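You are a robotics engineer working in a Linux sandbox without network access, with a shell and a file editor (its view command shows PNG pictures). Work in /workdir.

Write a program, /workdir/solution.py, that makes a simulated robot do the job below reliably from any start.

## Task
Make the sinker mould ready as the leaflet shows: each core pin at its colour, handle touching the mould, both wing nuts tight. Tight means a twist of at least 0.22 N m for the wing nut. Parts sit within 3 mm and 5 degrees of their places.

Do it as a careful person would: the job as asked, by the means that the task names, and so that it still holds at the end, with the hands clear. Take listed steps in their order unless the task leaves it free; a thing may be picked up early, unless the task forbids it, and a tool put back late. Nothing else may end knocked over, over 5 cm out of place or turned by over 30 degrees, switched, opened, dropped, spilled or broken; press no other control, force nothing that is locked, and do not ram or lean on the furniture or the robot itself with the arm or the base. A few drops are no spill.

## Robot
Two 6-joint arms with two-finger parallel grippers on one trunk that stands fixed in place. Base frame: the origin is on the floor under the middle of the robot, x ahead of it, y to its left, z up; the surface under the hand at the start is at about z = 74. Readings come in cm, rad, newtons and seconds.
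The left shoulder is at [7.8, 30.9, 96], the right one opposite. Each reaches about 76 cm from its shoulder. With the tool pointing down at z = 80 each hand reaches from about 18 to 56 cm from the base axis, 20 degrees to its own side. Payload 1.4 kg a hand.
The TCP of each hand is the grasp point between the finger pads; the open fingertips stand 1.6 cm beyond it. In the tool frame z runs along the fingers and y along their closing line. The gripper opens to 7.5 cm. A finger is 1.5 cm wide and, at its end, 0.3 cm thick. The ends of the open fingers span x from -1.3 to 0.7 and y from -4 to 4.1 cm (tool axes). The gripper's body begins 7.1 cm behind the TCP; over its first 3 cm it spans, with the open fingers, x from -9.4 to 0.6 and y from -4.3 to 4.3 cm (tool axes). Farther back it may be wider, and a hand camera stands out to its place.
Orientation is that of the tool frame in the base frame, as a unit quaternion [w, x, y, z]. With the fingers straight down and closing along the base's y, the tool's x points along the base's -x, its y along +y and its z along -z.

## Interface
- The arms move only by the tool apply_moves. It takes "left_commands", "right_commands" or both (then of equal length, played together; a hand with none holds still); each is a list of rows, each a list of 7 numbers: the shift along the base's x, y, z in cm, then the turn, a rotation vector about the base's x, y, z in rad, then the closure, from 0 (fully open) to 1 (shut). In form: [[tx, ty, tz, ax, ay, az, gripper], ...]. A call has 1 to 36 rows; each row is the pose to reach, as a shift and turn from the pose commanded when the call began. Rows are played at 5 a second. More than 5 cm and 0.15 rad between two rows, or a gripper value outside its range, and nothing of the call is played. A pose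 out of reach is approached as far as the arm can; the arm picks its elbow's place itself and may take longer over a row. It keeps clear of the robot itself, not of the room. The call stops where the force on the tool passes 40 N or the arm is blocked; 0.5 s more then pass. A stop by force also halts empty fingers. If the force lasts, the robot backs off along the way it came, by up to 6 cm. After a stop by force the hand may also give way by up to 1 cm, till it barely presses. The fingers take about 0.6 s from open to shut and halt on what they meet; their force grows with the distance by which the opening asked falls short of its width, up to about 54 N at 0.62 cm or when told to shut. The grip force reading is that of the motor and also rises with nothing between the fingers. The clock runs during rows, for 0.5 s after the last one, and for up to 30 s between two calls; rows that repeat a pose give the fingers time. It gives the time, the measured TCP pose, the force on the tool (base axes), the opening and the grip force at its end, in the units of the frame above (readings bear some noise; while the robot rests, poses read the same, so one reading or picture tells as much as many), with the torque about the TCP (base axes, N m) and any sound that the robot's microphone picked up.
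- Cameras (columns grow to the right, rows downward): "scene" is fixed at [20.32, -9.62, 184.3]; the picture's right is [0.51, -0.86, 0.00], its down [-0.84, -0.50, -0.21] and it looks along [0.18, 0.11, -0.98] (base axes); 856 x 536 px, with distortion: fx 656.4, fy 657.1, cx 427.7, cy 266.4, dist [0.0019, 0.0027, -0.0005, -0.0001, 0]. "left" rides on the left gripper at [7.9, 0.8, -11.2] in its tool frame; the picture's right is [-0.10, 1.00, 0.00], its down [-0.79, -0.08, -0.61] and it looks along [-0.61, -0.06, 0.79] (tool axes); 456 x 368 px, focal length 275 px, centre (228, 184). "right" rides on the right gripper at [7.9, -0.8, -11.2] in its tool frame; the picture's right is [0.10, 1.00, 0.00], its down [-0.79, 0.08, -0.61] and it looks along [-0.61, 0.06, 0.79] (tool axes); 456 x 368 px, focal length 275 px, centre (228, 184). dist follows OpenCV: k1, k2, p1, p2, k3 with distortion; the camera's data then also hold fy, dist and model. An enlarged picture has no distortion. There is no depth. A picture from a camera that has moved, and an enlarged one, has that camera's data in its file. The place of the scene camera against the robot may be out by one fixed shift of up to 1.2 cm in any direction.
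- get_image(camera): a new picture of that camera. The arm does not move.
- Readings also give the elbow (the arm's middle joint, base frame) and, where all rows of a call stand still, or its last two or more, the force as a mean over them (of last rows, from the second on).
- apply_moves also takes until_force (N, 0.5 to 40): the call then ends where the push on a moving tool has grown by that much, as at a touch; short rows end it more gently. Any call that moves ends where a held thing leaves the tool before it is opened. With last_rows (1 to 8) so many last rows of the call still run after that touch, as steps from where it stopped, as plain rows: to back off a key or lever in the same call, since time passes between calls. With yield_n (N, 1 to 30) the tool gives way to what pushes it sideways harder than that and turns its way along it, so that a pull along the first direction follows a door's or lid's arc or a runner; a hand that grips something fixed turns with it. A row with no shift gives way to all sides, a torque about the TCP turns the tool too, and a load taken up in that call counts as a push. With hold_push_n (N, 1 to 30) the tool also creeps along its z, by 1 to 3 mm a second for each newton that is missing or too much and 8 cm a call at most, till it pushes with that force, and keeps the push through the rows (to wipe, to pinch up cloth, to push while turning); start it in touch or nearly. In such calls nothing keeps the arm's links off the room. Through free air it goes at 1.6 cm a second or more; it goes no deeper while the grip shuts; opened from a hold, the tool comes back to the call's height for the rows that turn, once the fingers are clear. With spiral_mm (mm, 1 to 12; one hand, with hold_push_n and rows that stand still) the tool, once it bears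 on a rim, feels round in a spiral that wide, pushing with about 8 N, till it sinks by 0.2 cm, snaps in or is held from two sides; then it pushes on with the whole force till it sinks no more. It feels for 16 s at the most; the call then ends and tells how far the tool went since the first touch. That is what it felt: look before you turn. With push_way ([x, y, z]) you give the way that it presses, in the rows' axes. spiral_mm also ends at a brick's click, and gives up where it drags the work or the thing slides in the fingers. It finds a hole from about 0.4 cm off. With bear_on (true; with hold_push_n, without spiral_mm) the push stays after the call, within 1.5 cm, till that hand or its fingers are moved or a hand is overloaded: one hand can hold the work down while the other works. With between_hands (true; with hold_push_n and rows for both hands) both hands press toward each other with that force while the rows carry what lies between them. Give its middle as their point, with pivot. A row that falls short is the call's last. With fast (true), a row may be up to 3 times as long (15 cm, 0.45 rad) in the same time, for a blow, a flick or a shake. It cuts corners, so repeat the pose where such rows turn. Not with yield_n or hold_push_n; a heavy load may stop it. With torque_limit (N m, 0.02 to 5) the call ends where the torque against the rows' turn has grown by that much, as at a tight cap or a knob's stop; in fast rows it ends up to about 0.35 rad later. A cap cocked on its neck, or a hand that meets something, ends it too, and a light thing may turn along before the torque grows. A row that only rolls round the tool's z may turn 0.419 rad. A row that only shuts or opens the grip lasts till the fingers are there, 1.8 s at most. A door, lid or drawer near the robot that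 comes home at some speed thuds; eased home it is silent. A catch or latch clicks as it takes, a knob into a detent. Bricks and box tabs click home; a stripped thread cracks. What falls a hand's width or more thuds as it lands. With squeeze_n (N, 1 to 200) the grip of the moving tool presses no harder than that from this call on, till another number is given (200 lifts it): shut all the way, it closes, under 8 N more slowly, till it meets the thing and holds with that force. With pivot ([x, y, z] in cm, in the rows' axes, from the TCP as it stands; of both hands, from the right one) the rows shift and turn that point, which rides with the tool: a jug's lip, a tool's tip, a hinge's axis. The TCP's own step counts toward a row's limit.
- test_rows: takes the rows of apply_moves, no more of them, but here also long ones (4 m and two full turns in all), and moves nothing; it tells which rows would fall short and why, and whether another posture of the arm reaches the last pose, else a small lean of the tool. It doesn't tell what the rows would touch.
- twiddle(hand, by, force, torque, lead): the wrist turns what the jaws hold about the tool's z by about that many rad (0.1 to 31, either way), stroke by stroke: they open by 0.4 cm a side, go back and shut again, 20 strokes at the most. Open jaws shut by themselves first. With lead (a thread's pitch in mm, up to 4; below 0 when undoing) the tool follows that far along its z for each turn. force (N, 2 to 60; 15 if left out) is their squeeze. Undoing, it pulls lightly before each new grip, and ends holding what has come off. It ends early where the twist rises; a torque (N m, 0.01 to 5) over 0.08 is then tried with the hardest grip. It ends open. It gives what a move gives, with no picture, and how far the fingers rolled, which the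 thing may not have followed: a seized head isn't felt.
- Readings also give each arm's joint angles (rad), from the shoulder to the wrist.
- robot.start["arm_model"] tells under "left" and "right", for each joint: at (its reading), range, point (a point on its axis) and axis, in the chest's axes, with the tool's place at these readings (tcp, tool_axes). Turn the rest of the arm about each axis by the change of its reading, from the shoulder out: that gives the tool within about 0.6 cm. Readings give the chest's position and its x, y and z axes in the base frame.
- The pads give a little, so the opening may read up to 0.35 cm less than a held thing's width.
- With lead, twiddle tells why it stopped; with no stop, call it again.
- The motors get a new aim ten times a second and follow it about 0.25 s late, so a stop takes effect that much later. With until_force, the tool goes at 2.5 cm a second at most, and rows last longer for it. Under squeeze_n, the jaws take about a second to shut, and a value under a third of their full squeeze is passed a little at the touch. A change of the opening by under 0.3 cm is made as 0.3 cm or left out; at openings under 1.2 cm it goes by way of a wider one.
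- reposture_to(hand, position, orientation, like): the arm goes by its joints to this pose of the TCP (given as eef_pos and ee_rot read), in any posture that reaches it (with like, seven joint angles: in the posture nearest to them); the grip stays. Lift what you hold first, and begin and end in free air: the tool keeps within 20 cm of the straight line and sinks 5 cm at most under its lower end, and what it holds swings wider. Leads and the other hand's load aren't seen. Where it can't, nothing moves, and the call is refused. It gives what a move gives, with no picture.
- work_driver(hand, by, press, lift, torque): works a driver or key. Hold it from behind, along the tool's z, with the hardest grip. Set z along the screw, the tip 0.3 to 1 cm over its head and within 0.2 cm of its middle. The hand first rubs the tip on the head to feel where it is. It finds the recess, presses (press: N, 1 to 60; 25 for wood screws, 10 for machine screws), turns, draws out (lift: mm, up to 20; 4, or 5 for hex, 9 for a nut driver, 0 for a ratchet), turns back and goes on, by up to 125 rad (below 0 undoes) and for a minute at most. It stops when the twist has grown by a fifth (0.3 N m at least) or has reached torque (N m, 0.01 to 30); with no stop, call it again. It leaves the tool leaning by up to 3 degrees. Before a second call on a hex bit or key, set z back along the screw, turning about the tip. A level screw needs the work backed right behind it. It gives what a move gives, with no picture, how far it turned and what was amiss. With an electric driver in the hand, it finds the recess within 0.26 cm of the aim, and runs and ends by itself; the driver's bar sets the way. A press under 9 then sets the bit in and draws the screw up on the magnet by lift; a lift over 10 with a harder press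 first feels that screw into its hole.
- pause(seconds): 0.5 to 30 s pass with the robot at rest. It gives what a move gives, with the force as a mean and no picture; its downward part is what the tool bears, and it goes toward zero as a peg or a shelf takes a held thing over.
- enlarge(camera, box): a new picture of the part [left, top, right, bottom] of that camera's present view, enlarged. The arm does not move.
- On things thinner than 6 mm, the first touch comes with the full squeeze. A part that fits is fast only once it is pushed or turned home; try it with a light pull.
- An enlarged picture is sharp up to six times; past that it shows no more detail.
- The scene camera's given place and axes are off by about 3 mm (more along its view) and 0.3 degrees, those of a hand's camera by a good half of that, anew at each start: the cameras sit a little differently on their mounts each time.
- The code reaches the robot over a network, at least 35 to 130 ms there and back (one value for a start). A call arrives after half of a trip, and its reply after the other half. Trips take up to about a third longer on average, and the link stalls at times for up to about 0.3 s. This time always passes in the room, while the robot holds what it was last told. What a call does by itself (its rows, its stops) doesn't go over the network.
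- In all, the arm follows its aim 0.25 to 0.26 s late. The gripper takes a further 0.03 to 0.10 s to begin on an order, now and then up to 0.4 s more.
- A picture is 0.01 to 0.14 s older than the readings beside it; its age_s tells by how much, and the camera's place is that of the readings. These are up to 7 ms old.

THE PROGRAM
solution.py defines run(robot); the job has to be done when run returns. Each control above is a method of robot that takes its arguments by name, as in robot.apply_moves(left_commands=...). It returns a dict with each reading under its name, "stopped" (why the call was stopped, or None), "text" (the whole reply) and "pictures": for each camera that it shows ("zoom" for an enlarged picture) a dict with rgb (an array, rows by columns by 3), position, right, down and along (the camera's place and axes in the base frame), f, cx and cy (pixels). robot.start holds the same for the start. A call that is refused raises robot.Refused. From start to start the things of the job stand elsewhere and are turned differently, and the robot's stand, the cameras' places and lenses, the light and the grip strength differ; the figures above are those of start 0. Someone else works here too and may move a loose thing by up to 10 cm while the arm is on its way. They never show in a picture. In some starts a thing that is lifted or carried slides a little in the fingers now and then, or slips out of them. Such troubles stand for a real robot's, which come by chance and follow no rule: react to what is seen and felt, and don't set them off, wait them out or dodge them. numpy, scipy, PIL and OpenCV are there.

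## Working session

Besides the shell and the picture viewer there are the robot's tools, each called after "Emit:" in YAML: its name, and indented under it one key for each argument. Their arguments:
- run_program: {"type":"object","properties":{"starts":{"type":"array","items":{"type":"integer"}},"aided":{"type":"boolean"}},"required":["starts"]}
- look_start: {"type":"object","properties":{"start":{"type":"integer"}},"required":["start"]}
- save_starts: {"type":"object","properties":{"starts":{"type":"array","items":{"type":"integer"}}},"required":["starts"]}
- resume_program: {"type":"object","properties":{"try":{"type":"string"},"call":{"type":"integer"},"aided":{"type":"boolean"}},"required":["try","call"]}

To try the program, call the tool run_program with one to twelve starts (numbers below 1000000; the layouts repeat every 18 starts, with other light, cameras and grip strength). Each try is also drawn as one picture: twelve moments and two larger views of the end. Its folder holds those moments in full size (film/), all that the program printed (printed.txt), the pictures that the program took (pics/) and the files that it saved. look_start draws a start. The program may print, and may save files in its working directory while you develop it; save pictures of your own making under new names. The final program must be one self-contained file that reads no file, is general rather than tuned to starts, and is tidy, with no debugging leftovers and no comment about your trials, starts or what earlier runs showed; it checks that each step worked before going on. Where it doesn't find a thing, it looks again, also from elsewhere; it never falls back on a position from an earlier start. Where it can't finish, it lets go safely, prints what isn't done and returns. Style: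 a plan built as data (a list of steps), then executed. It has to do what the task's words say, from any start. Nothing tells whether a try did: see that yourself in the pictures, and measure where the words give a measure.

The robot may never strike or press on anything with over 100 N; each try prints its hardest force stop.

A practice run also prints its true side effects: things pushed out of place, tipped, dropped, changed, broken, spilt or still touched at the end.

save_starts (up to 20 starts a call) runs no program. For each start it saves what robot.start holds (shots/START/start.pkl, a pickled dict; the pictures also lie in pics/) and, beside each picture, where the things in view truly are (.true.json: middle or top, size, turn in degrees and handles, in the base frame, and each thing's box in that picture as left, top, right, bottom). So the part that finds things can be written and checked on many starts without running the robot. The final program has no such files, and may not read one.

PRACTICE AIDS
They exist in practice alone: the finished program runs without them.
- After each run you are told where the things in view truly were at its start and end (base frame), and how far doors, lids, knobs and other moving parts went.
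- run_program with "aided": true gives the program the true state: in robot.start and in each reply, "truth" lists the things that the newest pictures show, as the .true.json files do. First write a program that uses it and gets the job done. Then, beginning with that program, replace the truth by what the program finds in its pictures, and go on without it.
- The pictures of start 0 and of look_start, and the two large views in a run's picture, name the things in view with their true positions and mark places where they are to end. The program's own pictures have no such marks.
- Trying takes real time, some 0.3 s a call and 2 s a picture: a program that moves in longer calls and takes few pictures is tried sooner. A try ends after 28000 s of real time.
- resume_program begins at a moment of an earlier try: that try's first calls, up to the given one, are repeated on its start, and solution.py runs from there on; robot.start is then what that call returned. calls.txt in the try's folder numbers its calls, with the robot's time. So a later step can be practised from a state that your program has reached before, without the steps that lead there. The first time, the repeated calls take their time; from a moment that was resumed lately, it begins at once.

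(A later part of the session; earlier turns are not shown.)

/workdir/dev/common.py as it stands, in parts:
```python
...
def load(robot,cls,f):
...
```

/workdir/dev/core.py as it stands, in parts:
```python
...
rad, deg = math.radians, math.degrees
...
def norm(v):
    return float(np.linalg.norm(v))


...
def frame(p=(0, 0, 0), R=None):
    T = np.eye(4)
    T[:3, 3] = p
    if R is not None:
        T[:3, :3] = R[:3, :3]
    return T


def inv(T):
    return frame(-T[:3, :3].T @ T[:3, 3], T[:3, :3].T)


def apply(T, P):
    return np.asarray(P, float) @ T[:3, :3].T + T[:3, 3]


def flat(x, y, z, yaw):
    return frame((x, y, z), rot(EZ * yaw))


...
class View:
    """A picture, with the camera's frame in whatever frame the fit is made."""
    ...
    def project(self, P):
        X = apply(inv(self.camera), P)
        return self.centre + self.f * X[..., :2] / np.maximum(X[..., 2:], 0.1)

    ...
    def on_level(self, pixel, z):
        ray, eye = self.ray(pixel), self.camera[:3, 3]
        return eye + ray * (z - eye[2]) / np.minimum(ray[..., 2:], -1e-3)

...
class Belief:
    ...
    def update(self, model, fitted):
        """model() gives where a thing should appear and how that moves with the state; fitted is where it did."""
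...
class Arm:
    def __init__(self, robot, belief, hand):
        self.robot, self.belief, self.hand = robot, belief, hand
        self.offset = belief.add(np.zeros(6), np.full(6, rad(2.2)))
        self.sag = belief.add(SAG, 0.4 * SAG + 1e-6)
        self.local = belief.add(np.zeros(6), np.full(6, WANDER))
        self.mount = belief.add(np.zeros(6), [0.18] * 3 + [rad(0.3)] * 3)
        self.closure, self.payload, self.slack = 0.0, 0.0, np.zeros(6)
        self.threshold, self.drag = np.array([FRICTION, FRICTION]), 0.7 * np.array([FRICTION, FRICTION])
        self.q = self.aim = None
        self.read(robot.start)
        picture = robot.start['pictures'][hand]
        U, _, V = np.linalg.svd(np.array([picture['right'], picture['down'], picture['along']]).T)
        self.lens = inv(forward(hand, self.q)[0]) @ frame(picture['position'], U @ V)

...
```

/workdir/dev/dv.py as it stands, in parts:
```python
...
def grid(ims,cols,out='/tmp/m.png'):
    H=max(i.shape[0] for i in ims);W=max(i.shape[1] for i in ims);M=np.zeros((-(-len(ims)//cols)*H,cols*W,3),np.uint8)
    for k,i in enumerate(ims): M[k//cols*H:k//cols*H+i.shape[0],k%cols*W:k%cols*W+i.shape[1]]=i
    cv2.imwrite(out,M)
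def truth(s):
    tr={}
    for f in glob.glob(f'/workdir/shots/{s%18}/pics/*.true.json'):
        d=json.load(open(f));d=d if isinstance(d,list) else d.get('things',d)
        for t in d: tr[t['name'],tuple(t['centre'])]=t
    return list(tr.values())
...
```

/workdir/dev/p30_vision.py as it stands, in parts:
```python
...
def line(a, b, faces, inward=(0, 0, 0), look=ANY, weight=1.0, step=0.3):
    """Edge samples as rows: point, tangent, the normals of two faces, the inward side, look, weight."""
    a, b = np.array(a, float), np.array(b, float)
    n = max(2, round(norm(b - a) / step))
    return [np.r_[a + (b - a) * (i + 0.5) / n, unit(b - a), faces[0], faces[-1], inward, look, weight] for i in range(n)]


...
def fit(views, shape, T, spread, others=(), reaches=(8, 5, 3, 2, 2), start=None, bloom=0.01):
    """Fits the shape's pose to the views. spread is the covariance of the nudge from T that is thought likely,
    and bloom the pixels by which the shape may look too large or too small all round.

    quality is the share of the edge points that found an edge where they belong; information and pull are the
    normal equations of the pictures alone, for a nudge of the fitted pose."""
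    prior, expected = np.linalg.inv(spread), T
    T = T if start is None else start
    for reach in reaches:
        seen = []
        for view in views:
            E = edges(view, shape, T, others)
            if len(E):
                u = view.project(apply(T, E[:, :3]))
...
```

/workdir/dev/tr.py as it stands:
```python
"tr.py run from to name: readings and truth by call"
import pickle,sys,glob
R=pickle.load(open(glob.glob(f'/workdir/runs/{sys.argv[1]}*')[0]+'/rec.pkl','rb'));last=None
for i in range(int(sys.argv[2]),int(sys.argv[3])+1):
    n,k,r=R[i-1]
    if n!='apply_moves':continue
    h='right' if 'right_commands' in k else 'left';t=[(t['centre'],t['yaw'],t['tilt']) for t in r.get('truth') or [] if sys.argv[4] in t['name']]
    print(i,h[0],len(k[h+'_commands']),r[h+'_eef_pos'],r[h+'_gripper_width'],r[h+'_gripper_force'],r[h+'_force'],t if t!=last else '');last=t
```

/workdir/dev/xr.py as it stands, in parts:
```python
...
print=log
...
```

```bash
cd /workdir/dev; cat dv.py | head -40; cat > t27.py <<'E'
from dv import *
names=Counter()
for s in range(18):
    tr=truth(s);names.update(t['name'] for t in tr)
print(names)
E
./r t27.py; ls /workdir/shots/17/pics
```

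```text
"dev helpers on top of core"
import pickle,time,json,glob
from core import *
np.set_printoptions(precision=2,suppress=True,linewidth=170)
def draw(v,items,sc=1,crop=None,others=()):
    im=cv2.resize(v.rgb[...,::-1],None,fx=sc,fy=sc,interpolation=cv2.INTER_CUBIC).copy()
    for sh,T in items:
        for w in v.project(apply(T,edges(v,sh,T,others)[:,:3])): cv2.circle(im,tuple(int(x) for x in (w*sc-.5)*16),10,(0,255,0),-1,cv2.LINE_AA,4)
    return im
def grid(ims,cols,out='/tmp/m.png'):
    H=max(i.shape[0] for i in ims);W=max(i.shape[1] for i in ims);M=np.zeros((-(-len(ims)//cols)*H,cols*W,3),np.uint8)
    for k,i in enumerate(ims): M[k//cols*H:k//cols*H+i.shape[0],k%cols*W:k%cols*W+i.shape[1]]=i
    cv2.imwrite(out,M)
def truth(s):
    tr={}
    for f in glob.glob(f'/workdir/shots/{s%18}/pics/*.true.json'):
        d=json.load(open(f));d=d if isinstance(d,list) else d.get('things',d)
        for t in d: tr[t['name'],tuple(t['centre'])]=t
    return list(tr.values())
class Fake:
    def __init__(s,start): s.start=start
Counter({'blue core pin': 36, 'red core pin': 36, 'yellow core pin': 36, 'thick washer': 36, 'wing nut': 36, 'brass dowel': 35, 'sinker mould': 18, 'mould top': 18, 'pin board': 18, 'clamp board': 17})
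000_left.json
000_left.png
000_left.true.json
000_right.json
000_right.png
000_right.true.json
000_scene.json
000_scene.png
000_scene.true.json
```

View /workdir/shots/17/pics/000_scene.png

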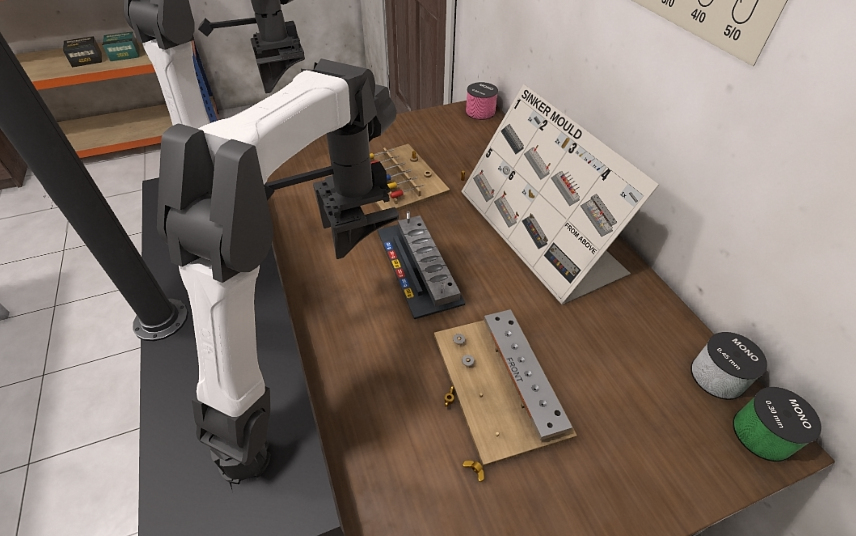

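```bash
cd /workdir/dev; sed -n 1,60p p30_vision.py; cat > t27.py <<'E'
from dv import *
ims=[]
for s in range(18):
    st=pickle.load(open(f'/workdir/shots/{s}/start.pkl','rb'));p=st['pictures']['scene']
    C=frame(p['position'],np.array([p['right'],p['down'],p['along']]).T)
    m=[t for t in truth(s) if t['name']=='sinker mould'][0];M=flat(*m['centre'][:2],74,rad(m['yaw']))@frame((0,2.1,0))
    X,Y=np.meshgrid(np.arange(-35,35,.2),np.arange(34,4,-.2));P=apply(inv(C)@M,np.stack([X,Y,0*X],-1))
    u=p['f']*P[...,0]/P[...,2]+p['cx'];v=p['f']*P[...,1]/P[...,2]+p['cy']
    im=cv2.remap(p['rgb'][...,::-1],u.astype('f4'),v.astype('f4'),cv2.INTER_LINEAR).copy()
    for x in(-24,-20,20,24):cv2.line(im,(int((x+35)*5),60),(int((x+35)*5),90),(0,0,255),1)
    cv2.line(im,(55,75),(295,75),(0,0,255),1);cv2.putText(im,str(s),(3,15),0,.5,(0,255,255),1);ims.append(im)
grid(ims,4)
E
./r t27.py
```

```text
# ---------------------------------------------------------------- model-based vision

# What an edge looks like from outside to inside, over the channels red, green, blue, yellowness, colourfulness.
ANY, BRIGHT, DARK = np.zeros(5), vec(0.6, 0.6, 0.6, 0, 0), vec(-0.6, -0.6, -0.6, 0, 0)
BRASS, GREY, COLOUR = vec(0, 0, 0, 1, 0), vec(0, 0, 0.5, -1, -0.5), vec(0, 0, 0, 0, 1)


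class Solid:
    """A convex piece. With a look, its outline counts as an edge of the shape."""

    def __init__(self, points, look=None):
        self.points, self.look = np.asarray(points, float), look
        self.planes = np.unique(np.round(ConvexHull(self.points).equations, 4), axis=0)
        self.middle = (self.points.max(0) + self.points.min(0)) / 2
        self.radius = np.linalg.norm(self.points - self.middle, axis=1).max()

    def blocks(self, eye, ray, far, grow):
        """Which of the rays from the eye enter the piece before they are `far` long."""
        to = self.middle - eye
        hit = to @ to - (ray @ to) ** 2 < (self.radius + abs(grow)) ** 2
        if hit.any():
            rate = ray[hit] @ self.planes[:, :3].T
            t = (grow - self.planes[:, 3] - self.planes[:, :3] @ eye) / np.where(abs(rate) < 1e-9, 1e-9, rate)
            enter, leave = np.where(rate < 0, t, -1e9).max(1), np.where(rate >= 0, t, 1e9).min(1)
            hit[hit] = (enter < leave) & (enter < far[hit]) & (leave > 0)
        return hit

    def distance(self, P):
        """A lower bound of the points' distances from the piece, below 0 inside it."""
        return (P @ self.planes[:, :3].T + self.planes[:, 3]).max(-1)


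def box(x, y, z, look=None):
    return Solid([(a, b, c) for a in x for b in y for c in z], look)


def turned(profile, at=(0, 0, 0), axis=EZ, look=None, n=32):
    """A body of revolution from (height, radius) pairs."""
    R = turn_between(EZ, axis)
    angles = np.arange(n) * 2 * math.pi / n
    return Solid([at + R @ vec(r * math.cos(a), r * math.sin(a), h) for h, r in profile for a in angles], look)


def line(a, b, faces, inward=(0, 0, 0), look=ANY, weight=1.0, step=0.3):
    """Edge samples as rows: point, tangent, the normals of two faces, the inward side, look, weight."""
    a, b = np.array(a, float), np.array(b, float)
    n = max(2, round(norm(b - a) / step))
    return [np.r_[a + (b - a) * (i + 0.5) / n, unit(b - a), faces[0], faces[-1], inward, look, weight] for i in range(n)]


def ring(middle, r, look=ANY, weight=1.0, n=20, normal=EZ, long=None):
    rows = []
    for a in (np.arange(n) + 0.5) * 2 * math.pi / n:
        c, s = math.cos(a), math.sin(a)
        if long is None or abs(c) > 0.5:
            out, along = vec(r * c, (long or r) * s, 0), vec(-r * s, (long or r) * c, 0)
            rows.append(np.r_[middle + out, unit(along), normal, normal, -out, look, weight])
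    return rows
```

View /tmp/m.png

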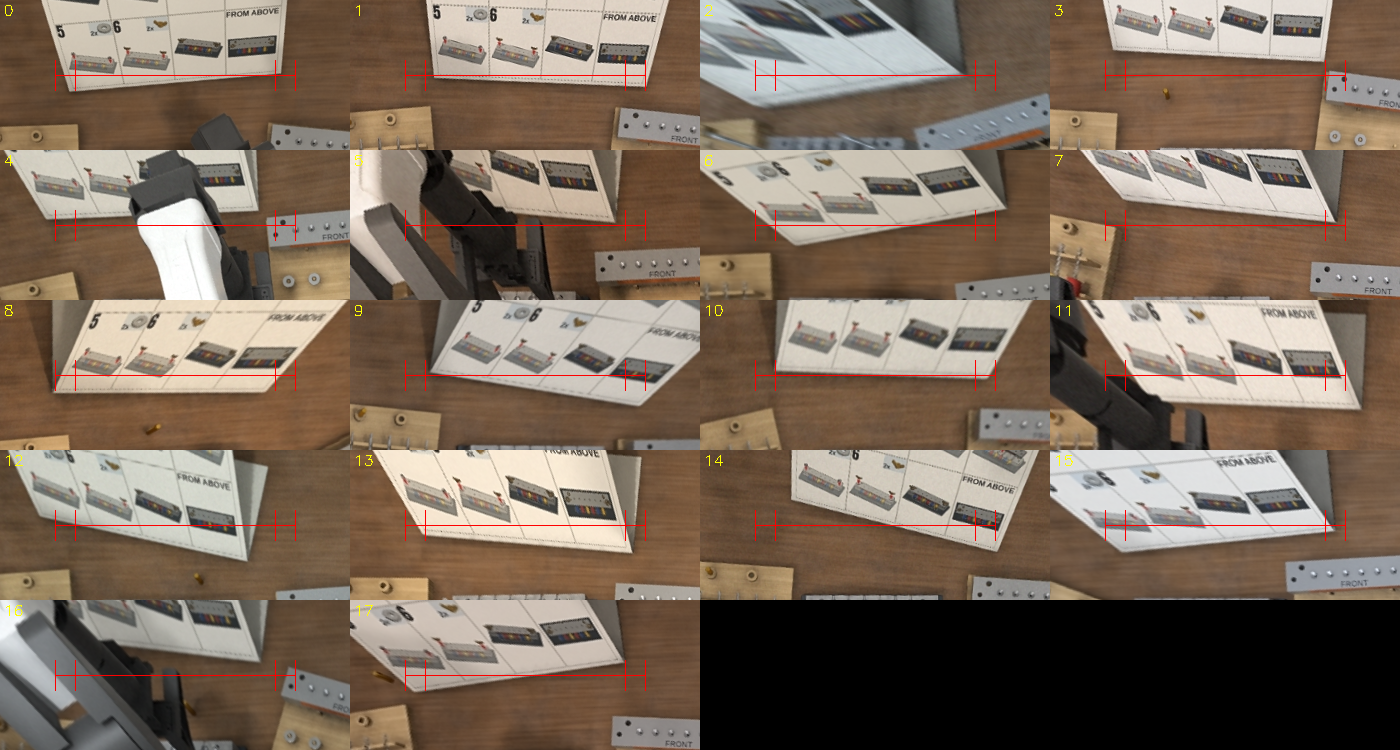

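```bash
cd /workdir/dev; cat p60_find.py; sed -n 60,257p p30_vision.py
```

```text
# ---------------------------------------------------------------- finding things

TABLE_COLOUR, WOOD, STEEL, SLATE = (110, 75, 55), (195, 160, 105), (150, 150, 150), (55, 62, 68)


def patch(x, y, z, colour, step=1.6):
    xs, ys = (np.linspace(a, b, max(1, round((b - a) / step))) for a, b in (x, y))
    return [(a, b, z, *colour) for a in xs for b in ys]


def surround(x, y, z):
    """Table top round a rectangle."""
    return sum((patch(a, b, z, TABLE_COLOUR) for a, b in ((x, (y[0], y[0])), (x, (y[1], y[1])), ((x[0], x[0]), y), ((x[1], x[1]), y))), [])


def rim(x, y, z, colour):
    return [(*p[:3], *colour) for p in surround(x, y, z)]


SKETCHES = {
    'mould': patch((-11.5, 11.5), (-1.8, 1.8), 0, STEEL) + patch((-13, 13), (-5, -5), -2, SLATE) + surround((-15.5, 15.5), (-9.5, 6.5), -3)
    + patch((-13, -10), (-7, -6), -2.2, SLATE, 0.7) + patch((10, 13), (-7, -6), -2.2, SLATE, 0.7),
    'pin board': rim((-11, 11), (-8.5, 8.5), BOARD, WOOD) + patch((-9, 9), (4.5, 5), BOARD, WOOD) + surround((-13.3, 13.3), (-11, 11.5), 0),
    'clamp board': patch((-12.5, 12.5), (-7.5, -1), BOARD, WOOD, 2.2) + patch((-11.8, 11.8), (2.7, 6.3), 3.6, STEEL)
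    + surround((-15, 15), (-10, 12), 0),
    'top': patch((-11.8, 11.8), (-1.8, 1.8), TOP_THICK, STEEL) + surround((-14.5, 14.5), (-4.8, 4.8), TOP_THICK)}


def tone(rgb):
    """Brightness and two hues, on scales that the light does not change."""
    r, g, b = np.moveaxis(np.log(np.asarray(rgb, np.float32) + 12), -1, 0)
    return np.stack([0.5 * g, b - r, g - r], -1)


def sketch_search(view, hidden, sketch, z, allowed, swing=40):
    """The score and the likeliest place of a large thing, by a sketch of its colours.

    allowed(x, y) tells where it may be, and it is turned from square by up to swing degrees."""
    sketch, step = np.array(sketch, float), 0.8
    xs, ys = np.arange(0, 97, step), np.arange(-84, 84, step)
    want, layers, margin = tone(sketch[:, 3:]), {}, 24
    want -= want.mean(0)
    for level in np.unique(sketch[:, 2]):
        u = view.project(np.stack(np.broadcast_arrays(xs[:, None], ys, z + level), -1))
        shown = view.inside(u) * (cv2.remap(hidden, u.astype(np.float32), None, cv2.INTER_NEAREST) == 0)
        seen = tone(cv2.blur(view.sample(u)[..., :3], (2, 2))) * shown[..., None]
        layers[level] = np.dstack([seen, (seen ** 2).sum(-1), shown]).astype(np.float32)
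    found, room = [], allowed(xs[margin:-margin, None], ys[margin:-margin])
    for yaw in np.radians(np.arange(-swing, swing + 1, 4) - 90):
        cells = np.round(apply(flat(0, 0, 0, yaw), sketch[:, :3])[:, :2] / step).astype(int) + margin
        total = both = 0
        for (i, j), level, colour in zip(cells, sketch[:, 2], want):
            part = layers[level][i:len(xs) - 2 * margin + i, j:len(ys) - 2 * margin + j]
            total, both = total + part, both + np.dstack([part[..., :3] @ colour, part[..., 4:] * colour])
        n = np.maximum(total[..., 4], 1)
        together = both[..., 0] - (total[..., :3] * both[..., 1:]).sum(-1) / n
        score = (2 * together - 0.6 * (total[..., 3] - (total[..., :3] ** 2).sum(-1) / n)) / (want ** 2).sum()
        i, j = np.unravel_index(np.where(room, score, -9).argmax(), score.shape)
        found.append((float(score[i, j]), flat(xs[i + margin], ys[j + margin], z, yaw)))
    return max(found, key=lambda f: f[0])


def silhouette(view, shape, T, scale=1.0):
    """A mask of where the shape shows."""
    mask = np.zeros((view.size[::-1] * scale).astype(int), np.uint8)
    for solid in shape.solids:
        X = apply(inv(view.camera) @ T, solid.points)
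        u = np.clip(view.centre + view.f * X[:, :2] / np.maximum(X[:, 2:], 0.3), -1e4, 1e4)
        cv2.fillConvexPoly(mask, cv2.convexHull(np.int32((u * scale - 0.5) * 8)), 1, cv2.LINE_8, 3)
    return mask


class Fixture:
    """Something that stands flat on the table, and whose place is part of the belief."""

    def __init__(self, belief, name, shape, z):
        self.belief, self.name, self.shape, self.z = belief, name, shape, z
        self.found = self.closed = False
        self.place = belief.add(np.zeros(3), [20, 20, 0.5])

    @property
    def T(self):
        x, y, yaw = self.belief.x[self.place]
        return flat(x, y, self.z, yaw)

    def forget(self, T, sigma=vec(10, 10, 0.3)):
        """Starts afresh from a rough place."""
        self.belief.fade(self.place, 0, sigma)
        self.belief.x[self.place] = T[0, 3], T[1, 3], yaw_of(T)

    def appearance(self, arm, assumed):
        """Where it should appear to the arm's camera, if that is drawn at an assumed frame; and its slope."""
        camera, A = arm.camera_slope()
        T, shift = self.T, assumed @ inv(camera)
        A = -carried(T[:3, 3] - camera[:3, 3]) @ A
        A[[0, 1, 5], range(self.place.start, self.place.stop)] = 1
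        return shift @ T, turned_by(shift) @ A

    def doubt(self, arm, point):
        """How unsure the camera's pose against this fixture is, as the spread of a thing at a point."""
        T, A = self.appearance(arm, arm.camera())
        A = carried(point - T[:3, 3]) @ A
        return A @ self.belief.P @ A.T + spread_of(0.04, 0.2)

    def measure(self, arm, views, others):
        """The best fit in pictures that the arm took from where it is, or None. The search widens while the fit is poor."""
        camera = arm.camera()
        views = [view.moved(camera) for view in views]
        T, A = self.appearance(arm, camera)
        spread = A @ self.belief.P @ A.T + spread_of(0.03, 0.1)
        shape, others = (CLOSED_MOULD, [other for other in others if other[0] is not TOP]) if self.closed else (self.shape, others)
        E = edges(views[0], shape, T, others)
        if len(E) < 40:
            return None

        def search(reach, turn, spread):
            start = slide(views[0], shape, T @ flat(0, 0, 0, rad(turn)), reach, others, max(1.0, reach / 16))[0]
            start = fit(views[:1], shape, T, spread, others, (8, 6, 4, 3), start).T
            return fit(views, shape, T, spread, others, (4, 3, 2), start)

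        J = motion(views[0], T, E)
        doubt = math.sqrt(((J @ spread) * J).sum(1).mean())
        best = fit(views, shape, T, spread, others, (4, 3, 2)) if doubt < 2 else None
        if best is None or best.quality < 0.7:
            second = search(np.clip(3 * doubt, 8, 24), 0, spread + spread_of(0.1, 0.2))
            best = second if best is None or second.quality > best.quality + 0.03 else best
        if (doubt > 4 or best.quality < 0.65) and len(E) > 120:
            wide = [search(reach, turn, spread + spread_of(2, 3)) for reach in (24, 64) for turn in (0, 5, -5)]
            best = max([best] + [f for f in wide if f.quality > 0.85], key=lambda f: f.count * f.quality)
        return best if best.quality > (0.8 if doubt > 4 else 0.55) else None

    def accept(self, arm, fitted):
        """Takes a fit into the belief, which gives way if the fit is far from all that it held likely."""
        camera = arm.camera()
        T, A = self.appearance(arm, camera)
        miss, spread = gap(fitted.T, T), A @ self.belief.P @ A.T + spread_of(0.12, 0.4)
        if miss @ np.linalg.solve(np.eye(6) + fitted.information @ spread, fitted.information @ miss) > 30:
            self.belief.loosen(arm.offset, rad(1.5))
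            self.belief.loosen(self.place, vec(norm(miss[:3]), norm(miss[:3]), norm(miss[3:])))
        self.belief.update(lambda: self.appearance(arm, camera), fitted)
        self.found = True


def spots(view, hidden, look):
    """Small patches of a look, as (strength, pixel)."""
    feature = np.clip(view.feature(look) + 60, 0, 255)
    feature = cv2.GaussianBlur(feature, (0, 0), 1.2) - np.maximum(cv2.medianBlur(feature.astype(np.uint8), 31), 60)
    peaks = np.argwhere((feature >= cv2.dilate(feature, np.ones((13, 13)))) & (feature > 24) & (hidden == 0))
    return [(float(feature[i, j]), vec(j + 0.5, i + 0.5)) for i, j in peaks]


def rings(view, hidden):
    """Grey rings of a washer's size, as (strength, pixel)."""
    found, step, margin = [], 0.18, 8
    for z in (TABLE + 1.2, TABLE + 4.2):
        pixels = view.project(np.stack(np.broadcast_arrays(np.arange(20, 82, step)[:, None], np.arange(-70, 70, step), z), -1))
        shown = view.inside(pixels) & (cv2.remap(hidden, pixels.astype(np.float32), None, cv2.INTER_NEAREST) == 0)
        colours = tone(view.sample(pixels)[..., :3])
        slopes, score = np.gradient(colours, axis=(0, 1)), 0
        for angle in np.arange(16) * math.pi / 8:
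            c, s = math.cos(angle), math.sin(angle)
            across, along = (np.linalg.norm(slopes[0] * a + slopes[1] * b, axis=-1) for a, b in ((c, s), (-s, c)))
            edge = np.clip((across - along) / 0.03, -0.5, 1) * shown
            for r, layer in ((1.08, edge), (0.44, 0.5 * edge), (0.76, np.clip(2 * colours[..., 1] + 0.4, -1, 0))):
                score = score + np.roll(layer, (-round(c * r / step), -round(s * r / step)), (0, 1)) / 16
        peaks = np.argwhere((score >= cv2.dilate(score, np.ones((2 * margin, 2 * margin)))) & (score > 0.7))
        found += [(float(score[i, j]) ** 6, pixels[i, j]) for i, j in peaks]
    return found


def stripes(view, hidden, z):
    """Frames in which the top may lie at about a height, going by the orange streaks that show."""
    feature = np.clip(view.feature(ORANGE) + 60, 0, 255).astype(np.uint8)
    streaks = (feature > cv2.medianBlur(feature, 25) + 18.0) & (hidden == 0)
    count, labels, stats, _ = cv2.connectedComponentsWithStats(streaks.astype(np.uint8))
    found = []
    for label in (i for i in range(1, count) if norm(stats[i, 2:4]) > 40):
        P = view.on_level(np.argwhere(labels == label)[:, ::-1] + 0.5, z + 0.9)[:, :2]
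        _, spans, (along, _) = np.linalg.svd(P - P.mean(0), full_matrices=False)
        along = along * np.sign(np.cross(np.r_[along, 0], np.r_[P.mean(0) - view.camera[:2, 3], 0])[2])
        ends = np.sort((P - P.mean(0)) @ along)[[0, -1]]
        if 7 < ends[1] - ends[0] < 24 and spans[0] > 8 * spans[1]:
            start = flat(*P.mean(0), z, math.atan2(along[1], along[0]))
            found += [start @ frame((x, 2.8, 0)) for x in {round(x) for x in (ends[0] + 9, ends[1] - 9)}]
    return found


def match(view, shape, look, poses, reach):
    """(score, pose) for each pose, shifted across the view by up to reach cm to where the shape suits best."""
    eye = view.camera[:3, 3]
    depth = float((poses[0][:3, 3] - eye) @ view.camera[:3, 2])
    if look is ANY:
        return [slide(view, shape, T, reach * view.f / depth, step=2.0)[::-1] for T in poses]
    scale = min(1.0, 9 * depth / view.f)
    pad = int(9 * reach)
    feature = cv2.resize(view.feature(look), tuple((view.size * scale).astype(int)), interpolation=cv2.INTER_AREA)
    low = float(np.median(feature))
    feature = np.pad(np.clip(feature - low, 0, 0.6 * (feature.max() - low)), pad)
    ranked = []
    for T in poses:
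        mask = silhouette(view, shape, T, scale)
        if mask.any():
            x, y, w, h = cv2.boundingRect(cv2.dilate(mask, np.ones((9, 9))))
            window = feature[y:y + h + 2 * pad, x:x + w + 2 * pad]
            covered = cv2.matchTemplate(window, mask[y:y + h, x:x + w].astype(np.float32), cv2.TM_CCORR)
            _, score, _, (i, j) = cv2.minMaxLoc(covered)
            shift = view.camera[:3, :2] @ vec(i - pad, j - pad) * depth / view.f / scale
            ranked.append((score / math.sqrt(mask.sum()), frame(T[:3, 3] + shift, T)))
    return sorted(ranked, key=lambda r: -r[0])


def paint_at(view, points):
    """The colour that most of these points have, or None."""
    pixels = view.project(points)
    r, g, b = view.sample(pixels[None])[0, :, :3].T + 8
    votes = {'blue': b > 1.35 * r, 'red': r > 2 * g, 'yellow': (g > 2.1 * b) & (r < 1.6 * g)}
    colour = max(votes, key=lambda name: votes[name].sum())
    return colour if (votes[colour] & view.inside(pixels)).mean() > 0.3 else None

class Shape:
    """A rigid thing: convex pieces, and edges marked on them."""

    def __init__(self, solids, marks=()):
        self.solids, self.marks = solids, np.array(marks).reshape(-1, 21)
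        self.points = np.vstack([s.points for s in solids])
        self.radius = np.linalg.norm(self.points, axis=1).max()

    def blocks(self, T, eye, P, grow):
        ray = (P - eye) @ T[:3, :3]
        far, eye = np.linalg.norm(ray, axis=1), apply(inv(T), eye)
        return np.any([s.blocks(eye, ray / far[:, None], far - 0.05, grow) for s in self.solids], axis=0)

    def distances(self, T, P, limit=2.0):
        """The points' distances from the shape, up to a limit."""
        P, result = apply(inv(T), P), np.full(len(P), limit)
        for s in self.solids:
            near = ((P - s.middle) ** 2).sum(1) < (s.radius + limit) ** 2
            if near.any():
                result[near] = np.minimum(result[near], s.distance(P[near]))
        return result


class View:
    """A picture, with the camera's frame in whatever frame the fit is made."""

    def __init__(self, picture, camera):
        self.rgb, self.f, self.centre = picture['rgb'], picture['f'], vec(picture['cx'], picture['cy'])
        self.camera = camera
        self.size = vec(*self.rgb.shape[1::-1])
        c = cv2.GaussianBlur(self.rgb.astype(np.float32), (0, 0), 0.8)
        r, g, b = cv2.split(c)
        wood = float(np.clip(np.median((g[::8, ::8] + 1) / (b[::8, ::8] + 1)), 1.3, 2.0))
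        self.channels = [r, g, b, 1.5 * (g - wood * b), np.maximum(np.maximum(r, g), b) - np.minimum(np.minimum(r, g), b)]

    def moved(self, camera):
        other = copy.copy(self)
        other.camera = camera
        return other

    def project(self, P):
        X = apply(inv(self.camera), P)
        return self.centre + self.f * X[..., :2] / np.maximum(X[..., 2:], 0.1)

    def ray(self, pixel):
        pixel = np.asarray(pixel, float)
        return np.concatenate([(pixel - self.centre) / self.f, np.ones(pixel.shape[:-1] + (1,))], -1) @ self.camera[:3, :3].T

    def on_level(self, pixel, z):
        ray, eye = self.ray(pixel), self.camera[:3, 3]
        return eye + ray * (z - eye[2]) / np.minimum(ray[..., 2:], -1e-3)

    def inside(self, pixel, margin=3):
        return ((pixel > margin) & (pixel < self.size - margin)).all(-1)

    def feature(self, look):
        return sum(float(w) * c for w, c in zip(look, self.channels))

    def sample(self, pixel):
        """The channels at an array (a, b, 2) of picture points."""
        at = (pixel - 0.5).astype(np.float32)
        return np.stack([cv2.remap(c, at, None, cv2.INTER_LINEAR, borderMode=cv2.BORDER_REPLICATE) for c in self.channels], -1)


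def outline(view, solid, T, spacing=4.0):
    """Points on a convex piece's outline, with the picture's inward normals there."""
    u = view.project(apply(T, solid.points))
    hull = cv2.convexHull(u.astype(np.float32), returnPoints=False).ravel()
    hull = np.r_[hull, hull[0]]
    side = np.diff(u[hull], axis=0)
    run = np.r_[0, np.cumsum(np.linalg.norm(side, axis=1) + 1e-9)]
    count = int(np.clip(run[-1] / spacing, 12, 140))
    s = (np.arange(count) + 0.5) * run[-1] / count
    i = np.searchsorted(run, s) - 1
    t = ((s - run[i]) / (run[i + 1] - run[i]))[:, None]
    return solid.points[hull[i]] * (1 - t) + solid.points[hull[i + 1]] * t, unit(side[i])[:, ::-1] * (-1, 1)


def edges(view, shape, T, others=()):
    """The shape's edge points that show: in its own frame, with picture normals, looks and weights."""
    eye = view.camera[:3, 3]
    own_eye = apply(inv(T), eye)
    found = [np.zeros((0, 11))]
    if len(shape.marks):
        M = shape.marks
        back = unit(own_eye - M[:, :3])
        M = M[np.maximum((back * M[:, 6:9]).sum(1), (back * M[:, 9:12]).sum(1)) > 0.12]
        M = M[~shape.blocks(T, eye, apply(T, M[:, :3]), -0.06)]
        u, along, inward = (view.project(apply(T, M[:, :3] + 0.01 * d)) for d in (0, M[:, 3:6], M[:, 12:15]))
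        n = unit(along - u)[:, ::-1] * (1, -1)
        found.append(np.c_[M[:, :3], n * np.where((n * (inward - u)).sum(1) < 0, -1, 1)[:, None], M[:, 15:]])
    for solid in shape.solids:
        if solid.look is not None:
            P, n = outline(view, solid, T)
            free = np.ones(len(P), bool)
            for other in shape.solids:
                if other is not solid:
                    far = np.linalg.norm(P - own_eye, axis=1) + (1e3 if other.look is solid.look else 0.05)
                    free &= ~other.blocks(own_eye, unit(P - own_eye), far, 0.02)
            found.append(np.c_[P, n, np.tile(solid.look, (len(P), 1)), np.ones(len(P))][free])
    E = np.vstack(found)
    E = E[view.inside(view.project(apply(T, E[:, :3])))]
    for other, frame_of_other in others:
        E = E[~other.blocks(frame_of_other, eye, apply(T, E[:, :3]), 0.07)]
    return E


def contrast(slope, look):
    """How strongly the slopes (point, step, channel) show edges of the points' looks."""
    signed = np.maximum((slope * look[:, None]).sum(-1), 0)
    return np.where(look.any(1)[:, None], signed, np.linalg.norm(slope[..., :3], axis=-1))


def seek(view, u, n, look, reach):
    """For each edge point, the offset along its normal to the best edge within reach, and that edge's strength."""
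    step = max(0.5, reach / 12)
    k = np.arange(-reach - 2 * step, reach + 2.01 * step, step)
    along = n[:, ::-1] * (1, -1)
    profile = sum(view.sample(u[:, None] + k[None, :, None] * n[:, None] + j * along[:, None]) for j in (-1.5, 0, 1.5)) / 3
    m = contrast(profile[:, 2:] - profile[:, :-2], look) / math.sqrt(2 * step)
    k = k[2:-2]
    a, b, c = m[:, :-2], m[:, 1:-1], m[:, 2:]
    score = (b > a) * (b >= c) * b * np.exp(-0.5 * (k / (0.7 * reach)) ** 2)
    best = np.arange(len(u)), score.argmax(1)
    a, b, c = a[best], b[best], c[best]
    return k[best[1]] + step * np.clip(0.5 * (a - c) / np.minimum(a - 2 * b + c, -1e-6), -0.5, 0.5), b * (score[best] > 0)


def motion(view, T, E):
    """How far each edge point moves along its normal, in pixels, for a nudge of T."""
    P = apply(T, E[:, :3])
    X = apply(inv(view.camera), P)
    g = np.c_[E[:, 3:5], -(E[:, 3:5] * X[:, :2]).sum(1) / X[:, 2]] * (view.f / X[:, 2:]) @ view.camera[:3, :3].T
    return np.c_[g, np.cross(P - T[:3, 3], g)]


Fit = namedtuple('Fit', 'T quality count information pull')


def fit(views, shape, T, spread, others=(), reaches=(8, 5, 3, 2, 2), start=None, bloom=0.01):
    """Fits the shape's pose to the views. spread is the covariance of the nudge from T that is thought likely,
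    and bloom the pixels by which the shape may look too large or too small all round.

    quality is the share of the edge points that found an edge where they belong; information and pull are the
    normal equations of the pictures alone, for a nudge of the fitted pose."""
    prior, expected = np.linalg.inv(spread), T
    T = T if start is None else start
    for reach in reaches:
        seen = []
        for view in views:
            E = edges(view, shape, T, others)
            if len(E):
                u = view.project(apply(T, E[:, :3]))
                offset, strength = seek(view, u, E[:, 3:5], E[:, 5:10], reach)
                seen.append((view, E, u + offset[:, None] * E[:, 3:5], strength))
        if not seen:
            return Fit(expected, 0.0, 0, np.zeros((6, 6)), np.zeros(6))
        strength = np.concatenate([s[3] for s in seen])
        weight = np.concatenate([s[1][:, 10] for s in seen])
        outward = np.concatenate([((m - view.project(T[:3, 3])) * E[:, 3:5]).sum(1) for view, E, m, _ in seen])
        outward = outward / max(abs(outward).max(), 1)
        for _ in range(4):
            r = np.concatenate([((m - view.project(apply(T, E[:, :3]))) * E[:, 3:5]).sum(1) for view, E, m, _ in seen])
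            J = np.vstack([motion(view, T, E) for view, E, _, _ in seen])
            w = weight * np.minimum(strength / 12, 1) / (1 + (r / (0.35 * reach)) ** 2) ** 2 * min(1, 150 / len(r))
            K = np.c_[J, bloom * np.ones(len(r)), 10 * bloom * outward, r]
            N = K.T @ (K * w[:, None])
            N = N - N[:, 6:8] @ np.linalg.solve(N[6:8, 6:8] + np.eye(2), N[6:8])
            H, g = N[:6, :6], N[:6, 8]
            step = np.linalg.solve(H + prior, g + prior @ gap(expected, T))
            T, g = nudge(T, step), g - H @ step
    good = (abs(r) < 0.5 * reaches[-1]) & (strength > 4)
    return Fit(T, float(weight @ good / weight.sum()), int(good.sum()), H, g)


def spread_of(shift, turn, R=np.eye(3)):
    """Covariance of a nudge from its standard deviations (cm, degrees) along the axes R."""
    S = np.zeros((6, 6))
    S[:3, :3] = R[:3, :3] @ np.diag(np.ones(3) * np.square(shift)) @ R[:3, :3].T
    S[3:, 3:] = R[:3, :3] @ np.diag(np.ones(3) * np.square(np.radians(turn))) @ R[:3, :3].T
    return S


def slide(view, shape, T, reach, others=(), step=1.0):
    """The pose, shifted across the view by up to reach pixels, at which the shape's edges match best, and a score."""
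    E = edges(view, shape, T, others)
    if len(E) < 8:
        return T, 0.0
    E = E[np.linspace(0, len(E) - 1, min(len(E), 120)).astype(int)]
    u = view.project(apply(T, E[:, :3]))
    k = np.arange(-reach, reach + 0.01, step)
    grid = np.stack(np.meshgrid(k, k), -1).reshape(-1, 2)
    at, across = u[:, None] + grid, E[:, None, 3:5] * max(1.0, 0.75 * step)
    score = E[:, 10] @ np.minimum(contrast(view.sample(at + across) - view.sample(at - across), E[:, 5:10]), 30) / E[:, 10].sum()
    best = (score * (1 - 0.1 * (grid ** 2).sum(1) / reach ** 2)).argmax()
    depth = apply(inv(view.camera), apply(T, E[:, :3]))[:, 2].mean()
    return nudge(T, np.r_[view.camera[:3, :2] @ grid[best] * depth / view.f, 0, 0, 0]), float(score[best])
```

```bash
cd /workdir/dev; cat > t28.py <<'E'
from dv import *
from scipy.optimize import least_squares
st=pickle.load(open('/workdir/shots/17/start.pkl','rb'));p=st['pictures']['scene']
v=View(p,frame(p['position'],np.array([p['right'],p['down'],p['along']]).T))
px=np.array([(461,190),(562,303),(658,184),(525,86)],float)
def res(a):
    x,y,yaw,w,h,t=a;T=flat(x,y,74.2,yaw)
    P=[(-w,0,0),(w,0,0),(w,h*math.cos(t),h*math.sin(t)),(-w,h*math.cos(t),h*math.sin(t))]
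    return (v.project(apply(T,P))-px).ravel()
r=least_squares(res,[65,0,-1.5,21,30,1]);print(r.x,deg(r.x[5]),r.fun)
print(apply(inv(flat(*r.x[:2],74,r.x[2])),v.on_level(np.array([630.,273]),74)))
E
./r t28.py; ls /workdir/runs | tr '\n' ' '; cat dbg.py | head -60
```

```text
[66.43  6.65 -1.46 21.05 29.85  1.02] 58.423374873569315 [ 0.35  0.63 -0.47 -0.77  0.52  0.59 -0.46 -0.47]
[21.34 18.91  0.  ]
002_start0 003_start14 004_start13 004_start14 004_start2 004_start7 004_start8 005_start14 005_start3 005_start4 006_start14 007_start14 008_start14 009_start14 009_start2 009_start8 010_start0 010_start16 011_start0 011_start3 011_start7 012_start13 012_start16 012_start2 012_start8 013_start13 014_start13 015_start3 016_start14 017_start14 018_start14 019_start14 020_start14 021_start14 022_start14 023_start14 024_start14 025_start14 026_start0 026_start1 027_start0 027_start15 027_start2 027_start8 028_start2 029_start1 029_start12 029_start15 029_start16 029_start17 029_start8 030_start12 030_start13 030_start17 030_start8 # development hooks: everything verbose goes to log.txt, overlays to ov/
import os,builtins
LOG=open('log.txt','w');T0=time.time();STATE={'calls':0,'ov':0,'truth':[],'rec':[]}
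def log(*a): builtins.print(f"[{STATE['calls']} {time.time()-T0:.0f}s]",*a,file=LOG,flush=True)
def hook(robot):
    pickle.dump(robot.start,open('start.pkl','wb'));os.makedirs('ov',exist_ok=True);STATE['truth0']=robot.start.get('truth');STATE['mould']=([t for t in STATE['truth0'] or [] if t['name']=='sinker mould'] or [dict(centre=(50,0),yaw=-90)])[0]
    for name in('apply_moves','get_image','enlarge','reposture_to','pause','twiddle'):
        def wrap_(f,name=name):
            def g(**k):
                r=f(**k);STATE['calls']+=1
                if r.get('truth'):
                    STATE['truth']=r['truth']
                    for t in r['truth']:
                        if t['name']=='sinker mould':STATE['mould']=t
                ex=[l for l in r['text'].split('\n') if l and not l.startswith(('stops so far','left_','right_','chest','time_s','left joints','right joints'))]
                if ex and name not in('get_image','enlarge'): log('  !',name,' / '.join(ex)[:300])
                STATE['rec'].append((name,k,{a:b for a,b in r.items() if a not in('text','pictures')}))
                return r
            return g
        setattr(robot,name,wrap_(getattr(robot,name)))
def overlay(views,shape,T,others,tag):
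    ims=[]
    for v in views:
        im=v.rgb[...,::-1].copy()
        for w in v.project(apply(T,edges(v,shape,T,others)[:,:3])): cv2.circle(im,tuple(int(x) for x in (w-.5)*16),9,(0,255,0),-1,cv2.LINE_AA,4)
        ims.append(im)
    STATE['ov']+=1;im=np.hstack(ims);cv2.putText(im,f"{STATE['calls']} {tag}",(3,360),0,.5,(0,255,255),1)
    cv2.imwrite(f"ov/{STATE['calls']:04d}_{STATE['ov']:03d}.jpg",im,[cv2.IMWRITE_JPEG_QUALITY,90])
_measure=Fixture.measure
def measure(self,arm,views,others):
    f=_measure(self,arm,views,others)
    if f:
        d=gap(f.T,self.T);log('  fix',self.name,arm.hand,f'q {f.quality:.2f} n {f.count}',d[:3],np.degrees(d[3:]))
        overlay([v.moved(arm.camera()) for v in views],CLOSED_MOULD if self.closed else self.shape,f.T,[o for o in others if not(self.closed and o[0] is TOP)],f'{self.name} {f.quality:.2f}')
    else:log('  fix',self.name,arm.hand,'none',len(edges(views[0].moved(arm.camera()),self.shape,self.T,others)))
    return f
Fixture.measure=measure
_loosen=Belief.loosen
def loosen(self,part,sigma):
    if part.stop-part.start==3 and np.max(sigma)<9:log('SURPRISE',part,sigma)
    _loosen(self,part,sigma)
Belief.loosen=loosen
def finish():
    pickle.dump(STATE['rec'],open('rec.pkl','wb'));builtins.print('calls',STATE['calls'],'real %.0f s'%(time.time()-T0),'cpu %.0f'%time.process_time())
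_sight=sight
QUIET=[False]
def sight(view,others,shape,T,spread,reach=0.0):
    s=_sight(view,others,shape,T,spread,reach)
    if not QUIET[0]:
        d=gap(s.T,T);log(f'  sight q {s.quality:.2f} n {s.count}',d[:3],np.degrees(d[3:]).round(1),'sd',np.sqrt(np.diag(s.spread))[:3]);overlay([view],shape,s.T,others,f'{s.quality:.2f}')
    return s
_rec=Bench.recognise
def recognise(self,point,names):
    QUIET[0]=True;V=[];z={h:a.zoom for h,a in self.arms.items()}
    for h,a in self.arms.items(): a.zoom=lambda *x,h=h:(V.append(z[h](*x)),V[-1])[1]
    t=time.process_time()
    try:p=_rec(self,point,names)
    finally:
        QUIET[0]=False
        for a in self.arms.values(): del a.zoom
```

```bash
cd /workdir/runs; grep -h -o -E "^\[[0-9]+ [0-9]+s\] [a-z].*(not where it was|left the|shifted in|fingers closed).*" 02[6-9]*/log.txt 030*/log.txt -H | sed 's/log.txt://' | cut -c1-170 | head -40; cat 030_start13/printed.txt | tail -20 | cut -c1-200
```

```text
026_start0/[1194 778s] left dowel in its hole: the dowel has shifted in the fingers
026_start1/[1035 683s] left washer on its stud: the washer is not where it was
026_start1/[1266 865s] right nut on its stud: stopped in row 7 (right hand): the held thing left the tool; the commanded pose is now the measured one
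027_start0/[129 113s] left dowel in its hole: the dowel has shifted in the fingers
027_start0/[174 138s] left dowel in its hole: the dowel has shifted in the fingers
027_start0/[898 571s] left nut on its stud: the nut is not where it was
027_start15/[625 392s] top on the mould: stopped in row 4 (right hand): the held thing left the tool; the commanded pose is now the measured one
027_start2/[684 412s] top on the mould: stopped in row 5 (right hand): the held thing left the tool; the commanded pose is now the measured one
027_start8/[579 369s] top on the mould: the top is not where it was
027_start8/[708 498s] top on the mould: stopped in row 9 (left hand): the held thing left the tool; the commanded pose is now the measured one
029_start16/[131 121s] left dowel in its hole: the dowel is not where it was
029_start16/[151 135s] left dowel in its hole: the dowel is not where it was
029_start16/[932 624s] right nut on its stud: the fingers closed to 0.0 cm on the nut
029_start8/[623 424s] top on the mould: the mould is not where it was
029_start8/[690 483s] top on the mould: the mould is not where it was
029_start8/[767 540s] top on the mould: the mould is not where it was
029_start8/[851 600s] top on the mould: the mould is not where it was
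029_start8/[939 672s] top on the mould: the mould is not where it was
029_start8/[1330 923s] right nut on its stud: stopped in row 10 (left hand): the held thing left the tool; the commanded pose is now the measured one
029_start8/[1726 1306s] top on the mould: the nut is not where it was
029_start8/[1767 1332s] top on the mould: the washer is not where it was
030_start12/[921 613s] right nut on its stud: the nut is not where it was
030_start17/[122 129s] left dowel in its hole: the dowel is not where it was
030_start8/[692 439s] top on the mould: stopped in row 10 (right hand): the held thing left the tool; the commanded pose is now the measured one
calls 834 real 570 s cpu 114
[834 570s] Not done: top on the mould; left washer on its stud; right washer on its stud; left nut on its stud; right nut on its stud; left nut tight;
```

```bash
cd /workdir/dev; cat > t29.py <<'E'
"jumps of things between successive truths while not near a hand"
import pickle,glob,sys,numpy as np
for d in sorted(sum((glob.glob(f'/workdir/runs/{a}*') for a in sys.argv[1:]),[])):
    try:R=pickle.load(open(d+'/rec.pkl','rb'))
    except Exception:continue
    last={};shut=0
    for i,(n,k,r) in enumerate(R):
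        if min(r['left_gripper_width'],9)<7 and r['left_gripper_force']>25 or r['right_gripper_force']>25:shut=i
        for t in r.get('truth') or []:
            L=last.setdefault(t['name'],[]);c=np.array(t['centre'])
            same=[x for x in L if np.linalg.norm(x[0]-c)<.8]
            if same:same[0][:]=c,i,t
            else:
                if L and i-shut>6 and c[2]<79 and i>100:
                    near=min(L,key=lambda x:np.linalg.norm(x[0]-c))
                    if np.linalg.norm(near[0]-c)<11 and near[1]>shut:print(d[-11:],i,t['name'],near[0],near[2]['yaw'],near[2]['tilt'],'->',c,t['yaw'],t['tilt'])
                L.append([c,i,t])
E
./r t29.py 026 027 029 030 | head -40
```

```text
Traceback (most recent call last):
  File "/workdir/dev/t29.py", line 8, in <module>
    if min(r['left_gripper_width'],9)<7 and r['left_gripper_force']>25 or r['right_gripper_force']>25:shut=i
           ~^^^^^^^^^^^^^^^^^^^^^^
KeyError: 'left_gripper_width'
```

```bash
cd /workdir/dev; sed -i "s/if min(r\['left_gripper_width'\],9)<7 and r\['left_gripper_force'\]>25 or r\['right_gripper_force'\]>25:shut=i/if max(r.get(h+'_gripper_force',0) for h in('left','right'))>25:shut=i/" t29.py; ./r t29.py 026 027 029 030 | head -40
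```

```text
/027_start0 895 wing nut [ 43.2 -47.1  76.2] 53.0 0 -> [ 44.4 -40.8  76.2] 48.0 0
```

```bash
cd /workdir/dev; ./r tr.py 027_start8 560 640 "mould top" | grep '\[(' | cut -c1-200; ./r tr.py 030_start8 600 800 "mould top" | grep '\[(' | cut -c1-200 | head -20; ./r tr.py 026_start1 1000 1060 "washer" | grep '\[(' | cut -c1-220
```

```text
560 r 5 [56.17, -27.75, 78.11] 7.5 0.0 [-3.0, -0.3, -0.6] [([56.1, -27.7, 76.9], -65.0, 0)]
566 r 9 [56.41, -27.63, 80.99] 5.6 55.4 [1.7, 0.2, -6.6] [([56.2, -27.7, 79.9], -65.0, 0)]
568 r 19 [29.23, -18.46, 77.28] 5.6 55.5 [-0.3, -0.6, -5.2] [([29.2, -18.5, 76.3], -89.0, 1)]
570 r 6 [29.45, -18.27, 75.81] 5.6 56.2 [3.2, 2.6, -5.4] [([29.4, -18.3, 74.8], -90.0, 0)]
572 r 1 [29.4, -18.17, 75.73] 5.6 55.9 [0.8, 0.7, -1.7] [([29.4, -18.3, 74.7], -90.0, 0)]
602 l 5 [50.23, 46.3, 78.43] 3.86 0.1 [0.7, -1.0, 0.7] [([56.1, -27.7, 76.9], -65.0, 0)]
690 r 9 [56.27, -27.68, 80.96] 5.6 55.7 [-0.1, 1.4, -5.9] [([56.1, -27.7, 79.7], -65.0, 1)]
692 r 34 [49.72, -17.32, 86.44] 0.0 37.6 [0.9, 0.9, -0.1] [([51.5, -21.2, 76.7], -68.0, 6)]
723 r 3 [51.59, -21.26, 77.83] 5.57 55.5 [-0.2, -0.3, -0.5] [([51.4, -21.2, 76.7], -68.0, 6)]
724 r 9 [51.54, -21.3, 80.94] 5.57 55.8 [4.8, 0.8, -7.1] [([51.3, -21.3, 79.7], -68.0, 5)]
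726 r 22 [46.35, 4.5, 85.64] 5.57 56.1 [1.3, -0.2, -3.4] [([46.2, 4.7, 84.3], -92.0, 1)]
729 r 8 [46.27, 4.4, 83.9] 5.57 56.2 [-5.2, -4.2, -5.0] [([46.1, 4.6, 82.6], -92.0, 1)]
730 r 3 [46.02, 4.53, 83.18] 5.57 55.8 [-1.0, -1.2, -5.4] [([45.8, 4.7, 81.8], -92.0, 0)]
731 r 3 [46.09, 4.42, 83.11] 5.57 55.7 [3.2, 2.8, -3.4] [([45.9, 4.6, 81.7], -92.0, 0)]
732 r 3 [46.28, 4.51, 83.06] 5.57 56.0 [2.0, 1.2, -4.4] [([46.1, 4.7, 81.7], -92.0, 1)]
733 r 3 [46.12, 4.41, 82.96] 5.57 55.8 [7.9, 5.1, -3.7] [([45.9, 4.6, 81.6], -92.0, 0)]
736 r 3 [45.97, 4.55, 83.0] 5.57 56.3 [0.9, 2.2, -5.7] [([45.7, 4.7, 81.6], -92.0, 0)]
739 r 6 [45.8, 4.47, 82.78] 5.57 55.7 [1.2, 1.3, -1.6] [([45.6, 4.6, 81.5], -92.0, 0)]
740 r 6 [45.68, 4.39, 82.26] 5.57 55.7 [-3.5, -2.2, -1.8] [([45.5, 4.6, 81.0], -92.0, 1)]
741 r 36 [45.65, 4.4, 81.75] 5.57 55.8 [3.4, 2.3, -1.8] [([45.5, 4.5, 80.5], -92.0, 1)]
742 r 36 [45.71, 4.33, 81.3] 5.57 55.6 [-3.0, -1.8, -3.2] [([45.5, 4.5, 80.0], -92.0, 1)]
745 r 7 [45.71, 4.4, 79.87] 5.57 56.3 [0.1, -0.1, -6.7] [([45.5, 4.5, 78.4], -92.0, 0)]
746 r 6 [45.88, 4.4, 79.43] 5.57 56.6 [-3.6, -2.0, -5.5] [([45.7, 4.5, 78.1], -92.0, 0)]
747 r 1 [45.77, 4.3, 79.35] 5.57 56.0 [-3.7, -2.4, -2.3] [([45.6, 4.5, 78.1], -92.0, 0)]
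748 r 3 [45.76, 4.3, 79.34] 6.97 0.0 [0.5, 0.1, -0.1] [([45.6, 4.5, 77.7], -92.0, 0)]
1001 l 7 [50.61, 5.98, 80.65] 5.58 51.0 [3.3, -0.6, -5.6] [([50.3, -14.9, 76.1], 85.0, 0), ([49.8, -19.8, 76.1], 85.0, 0)]
```

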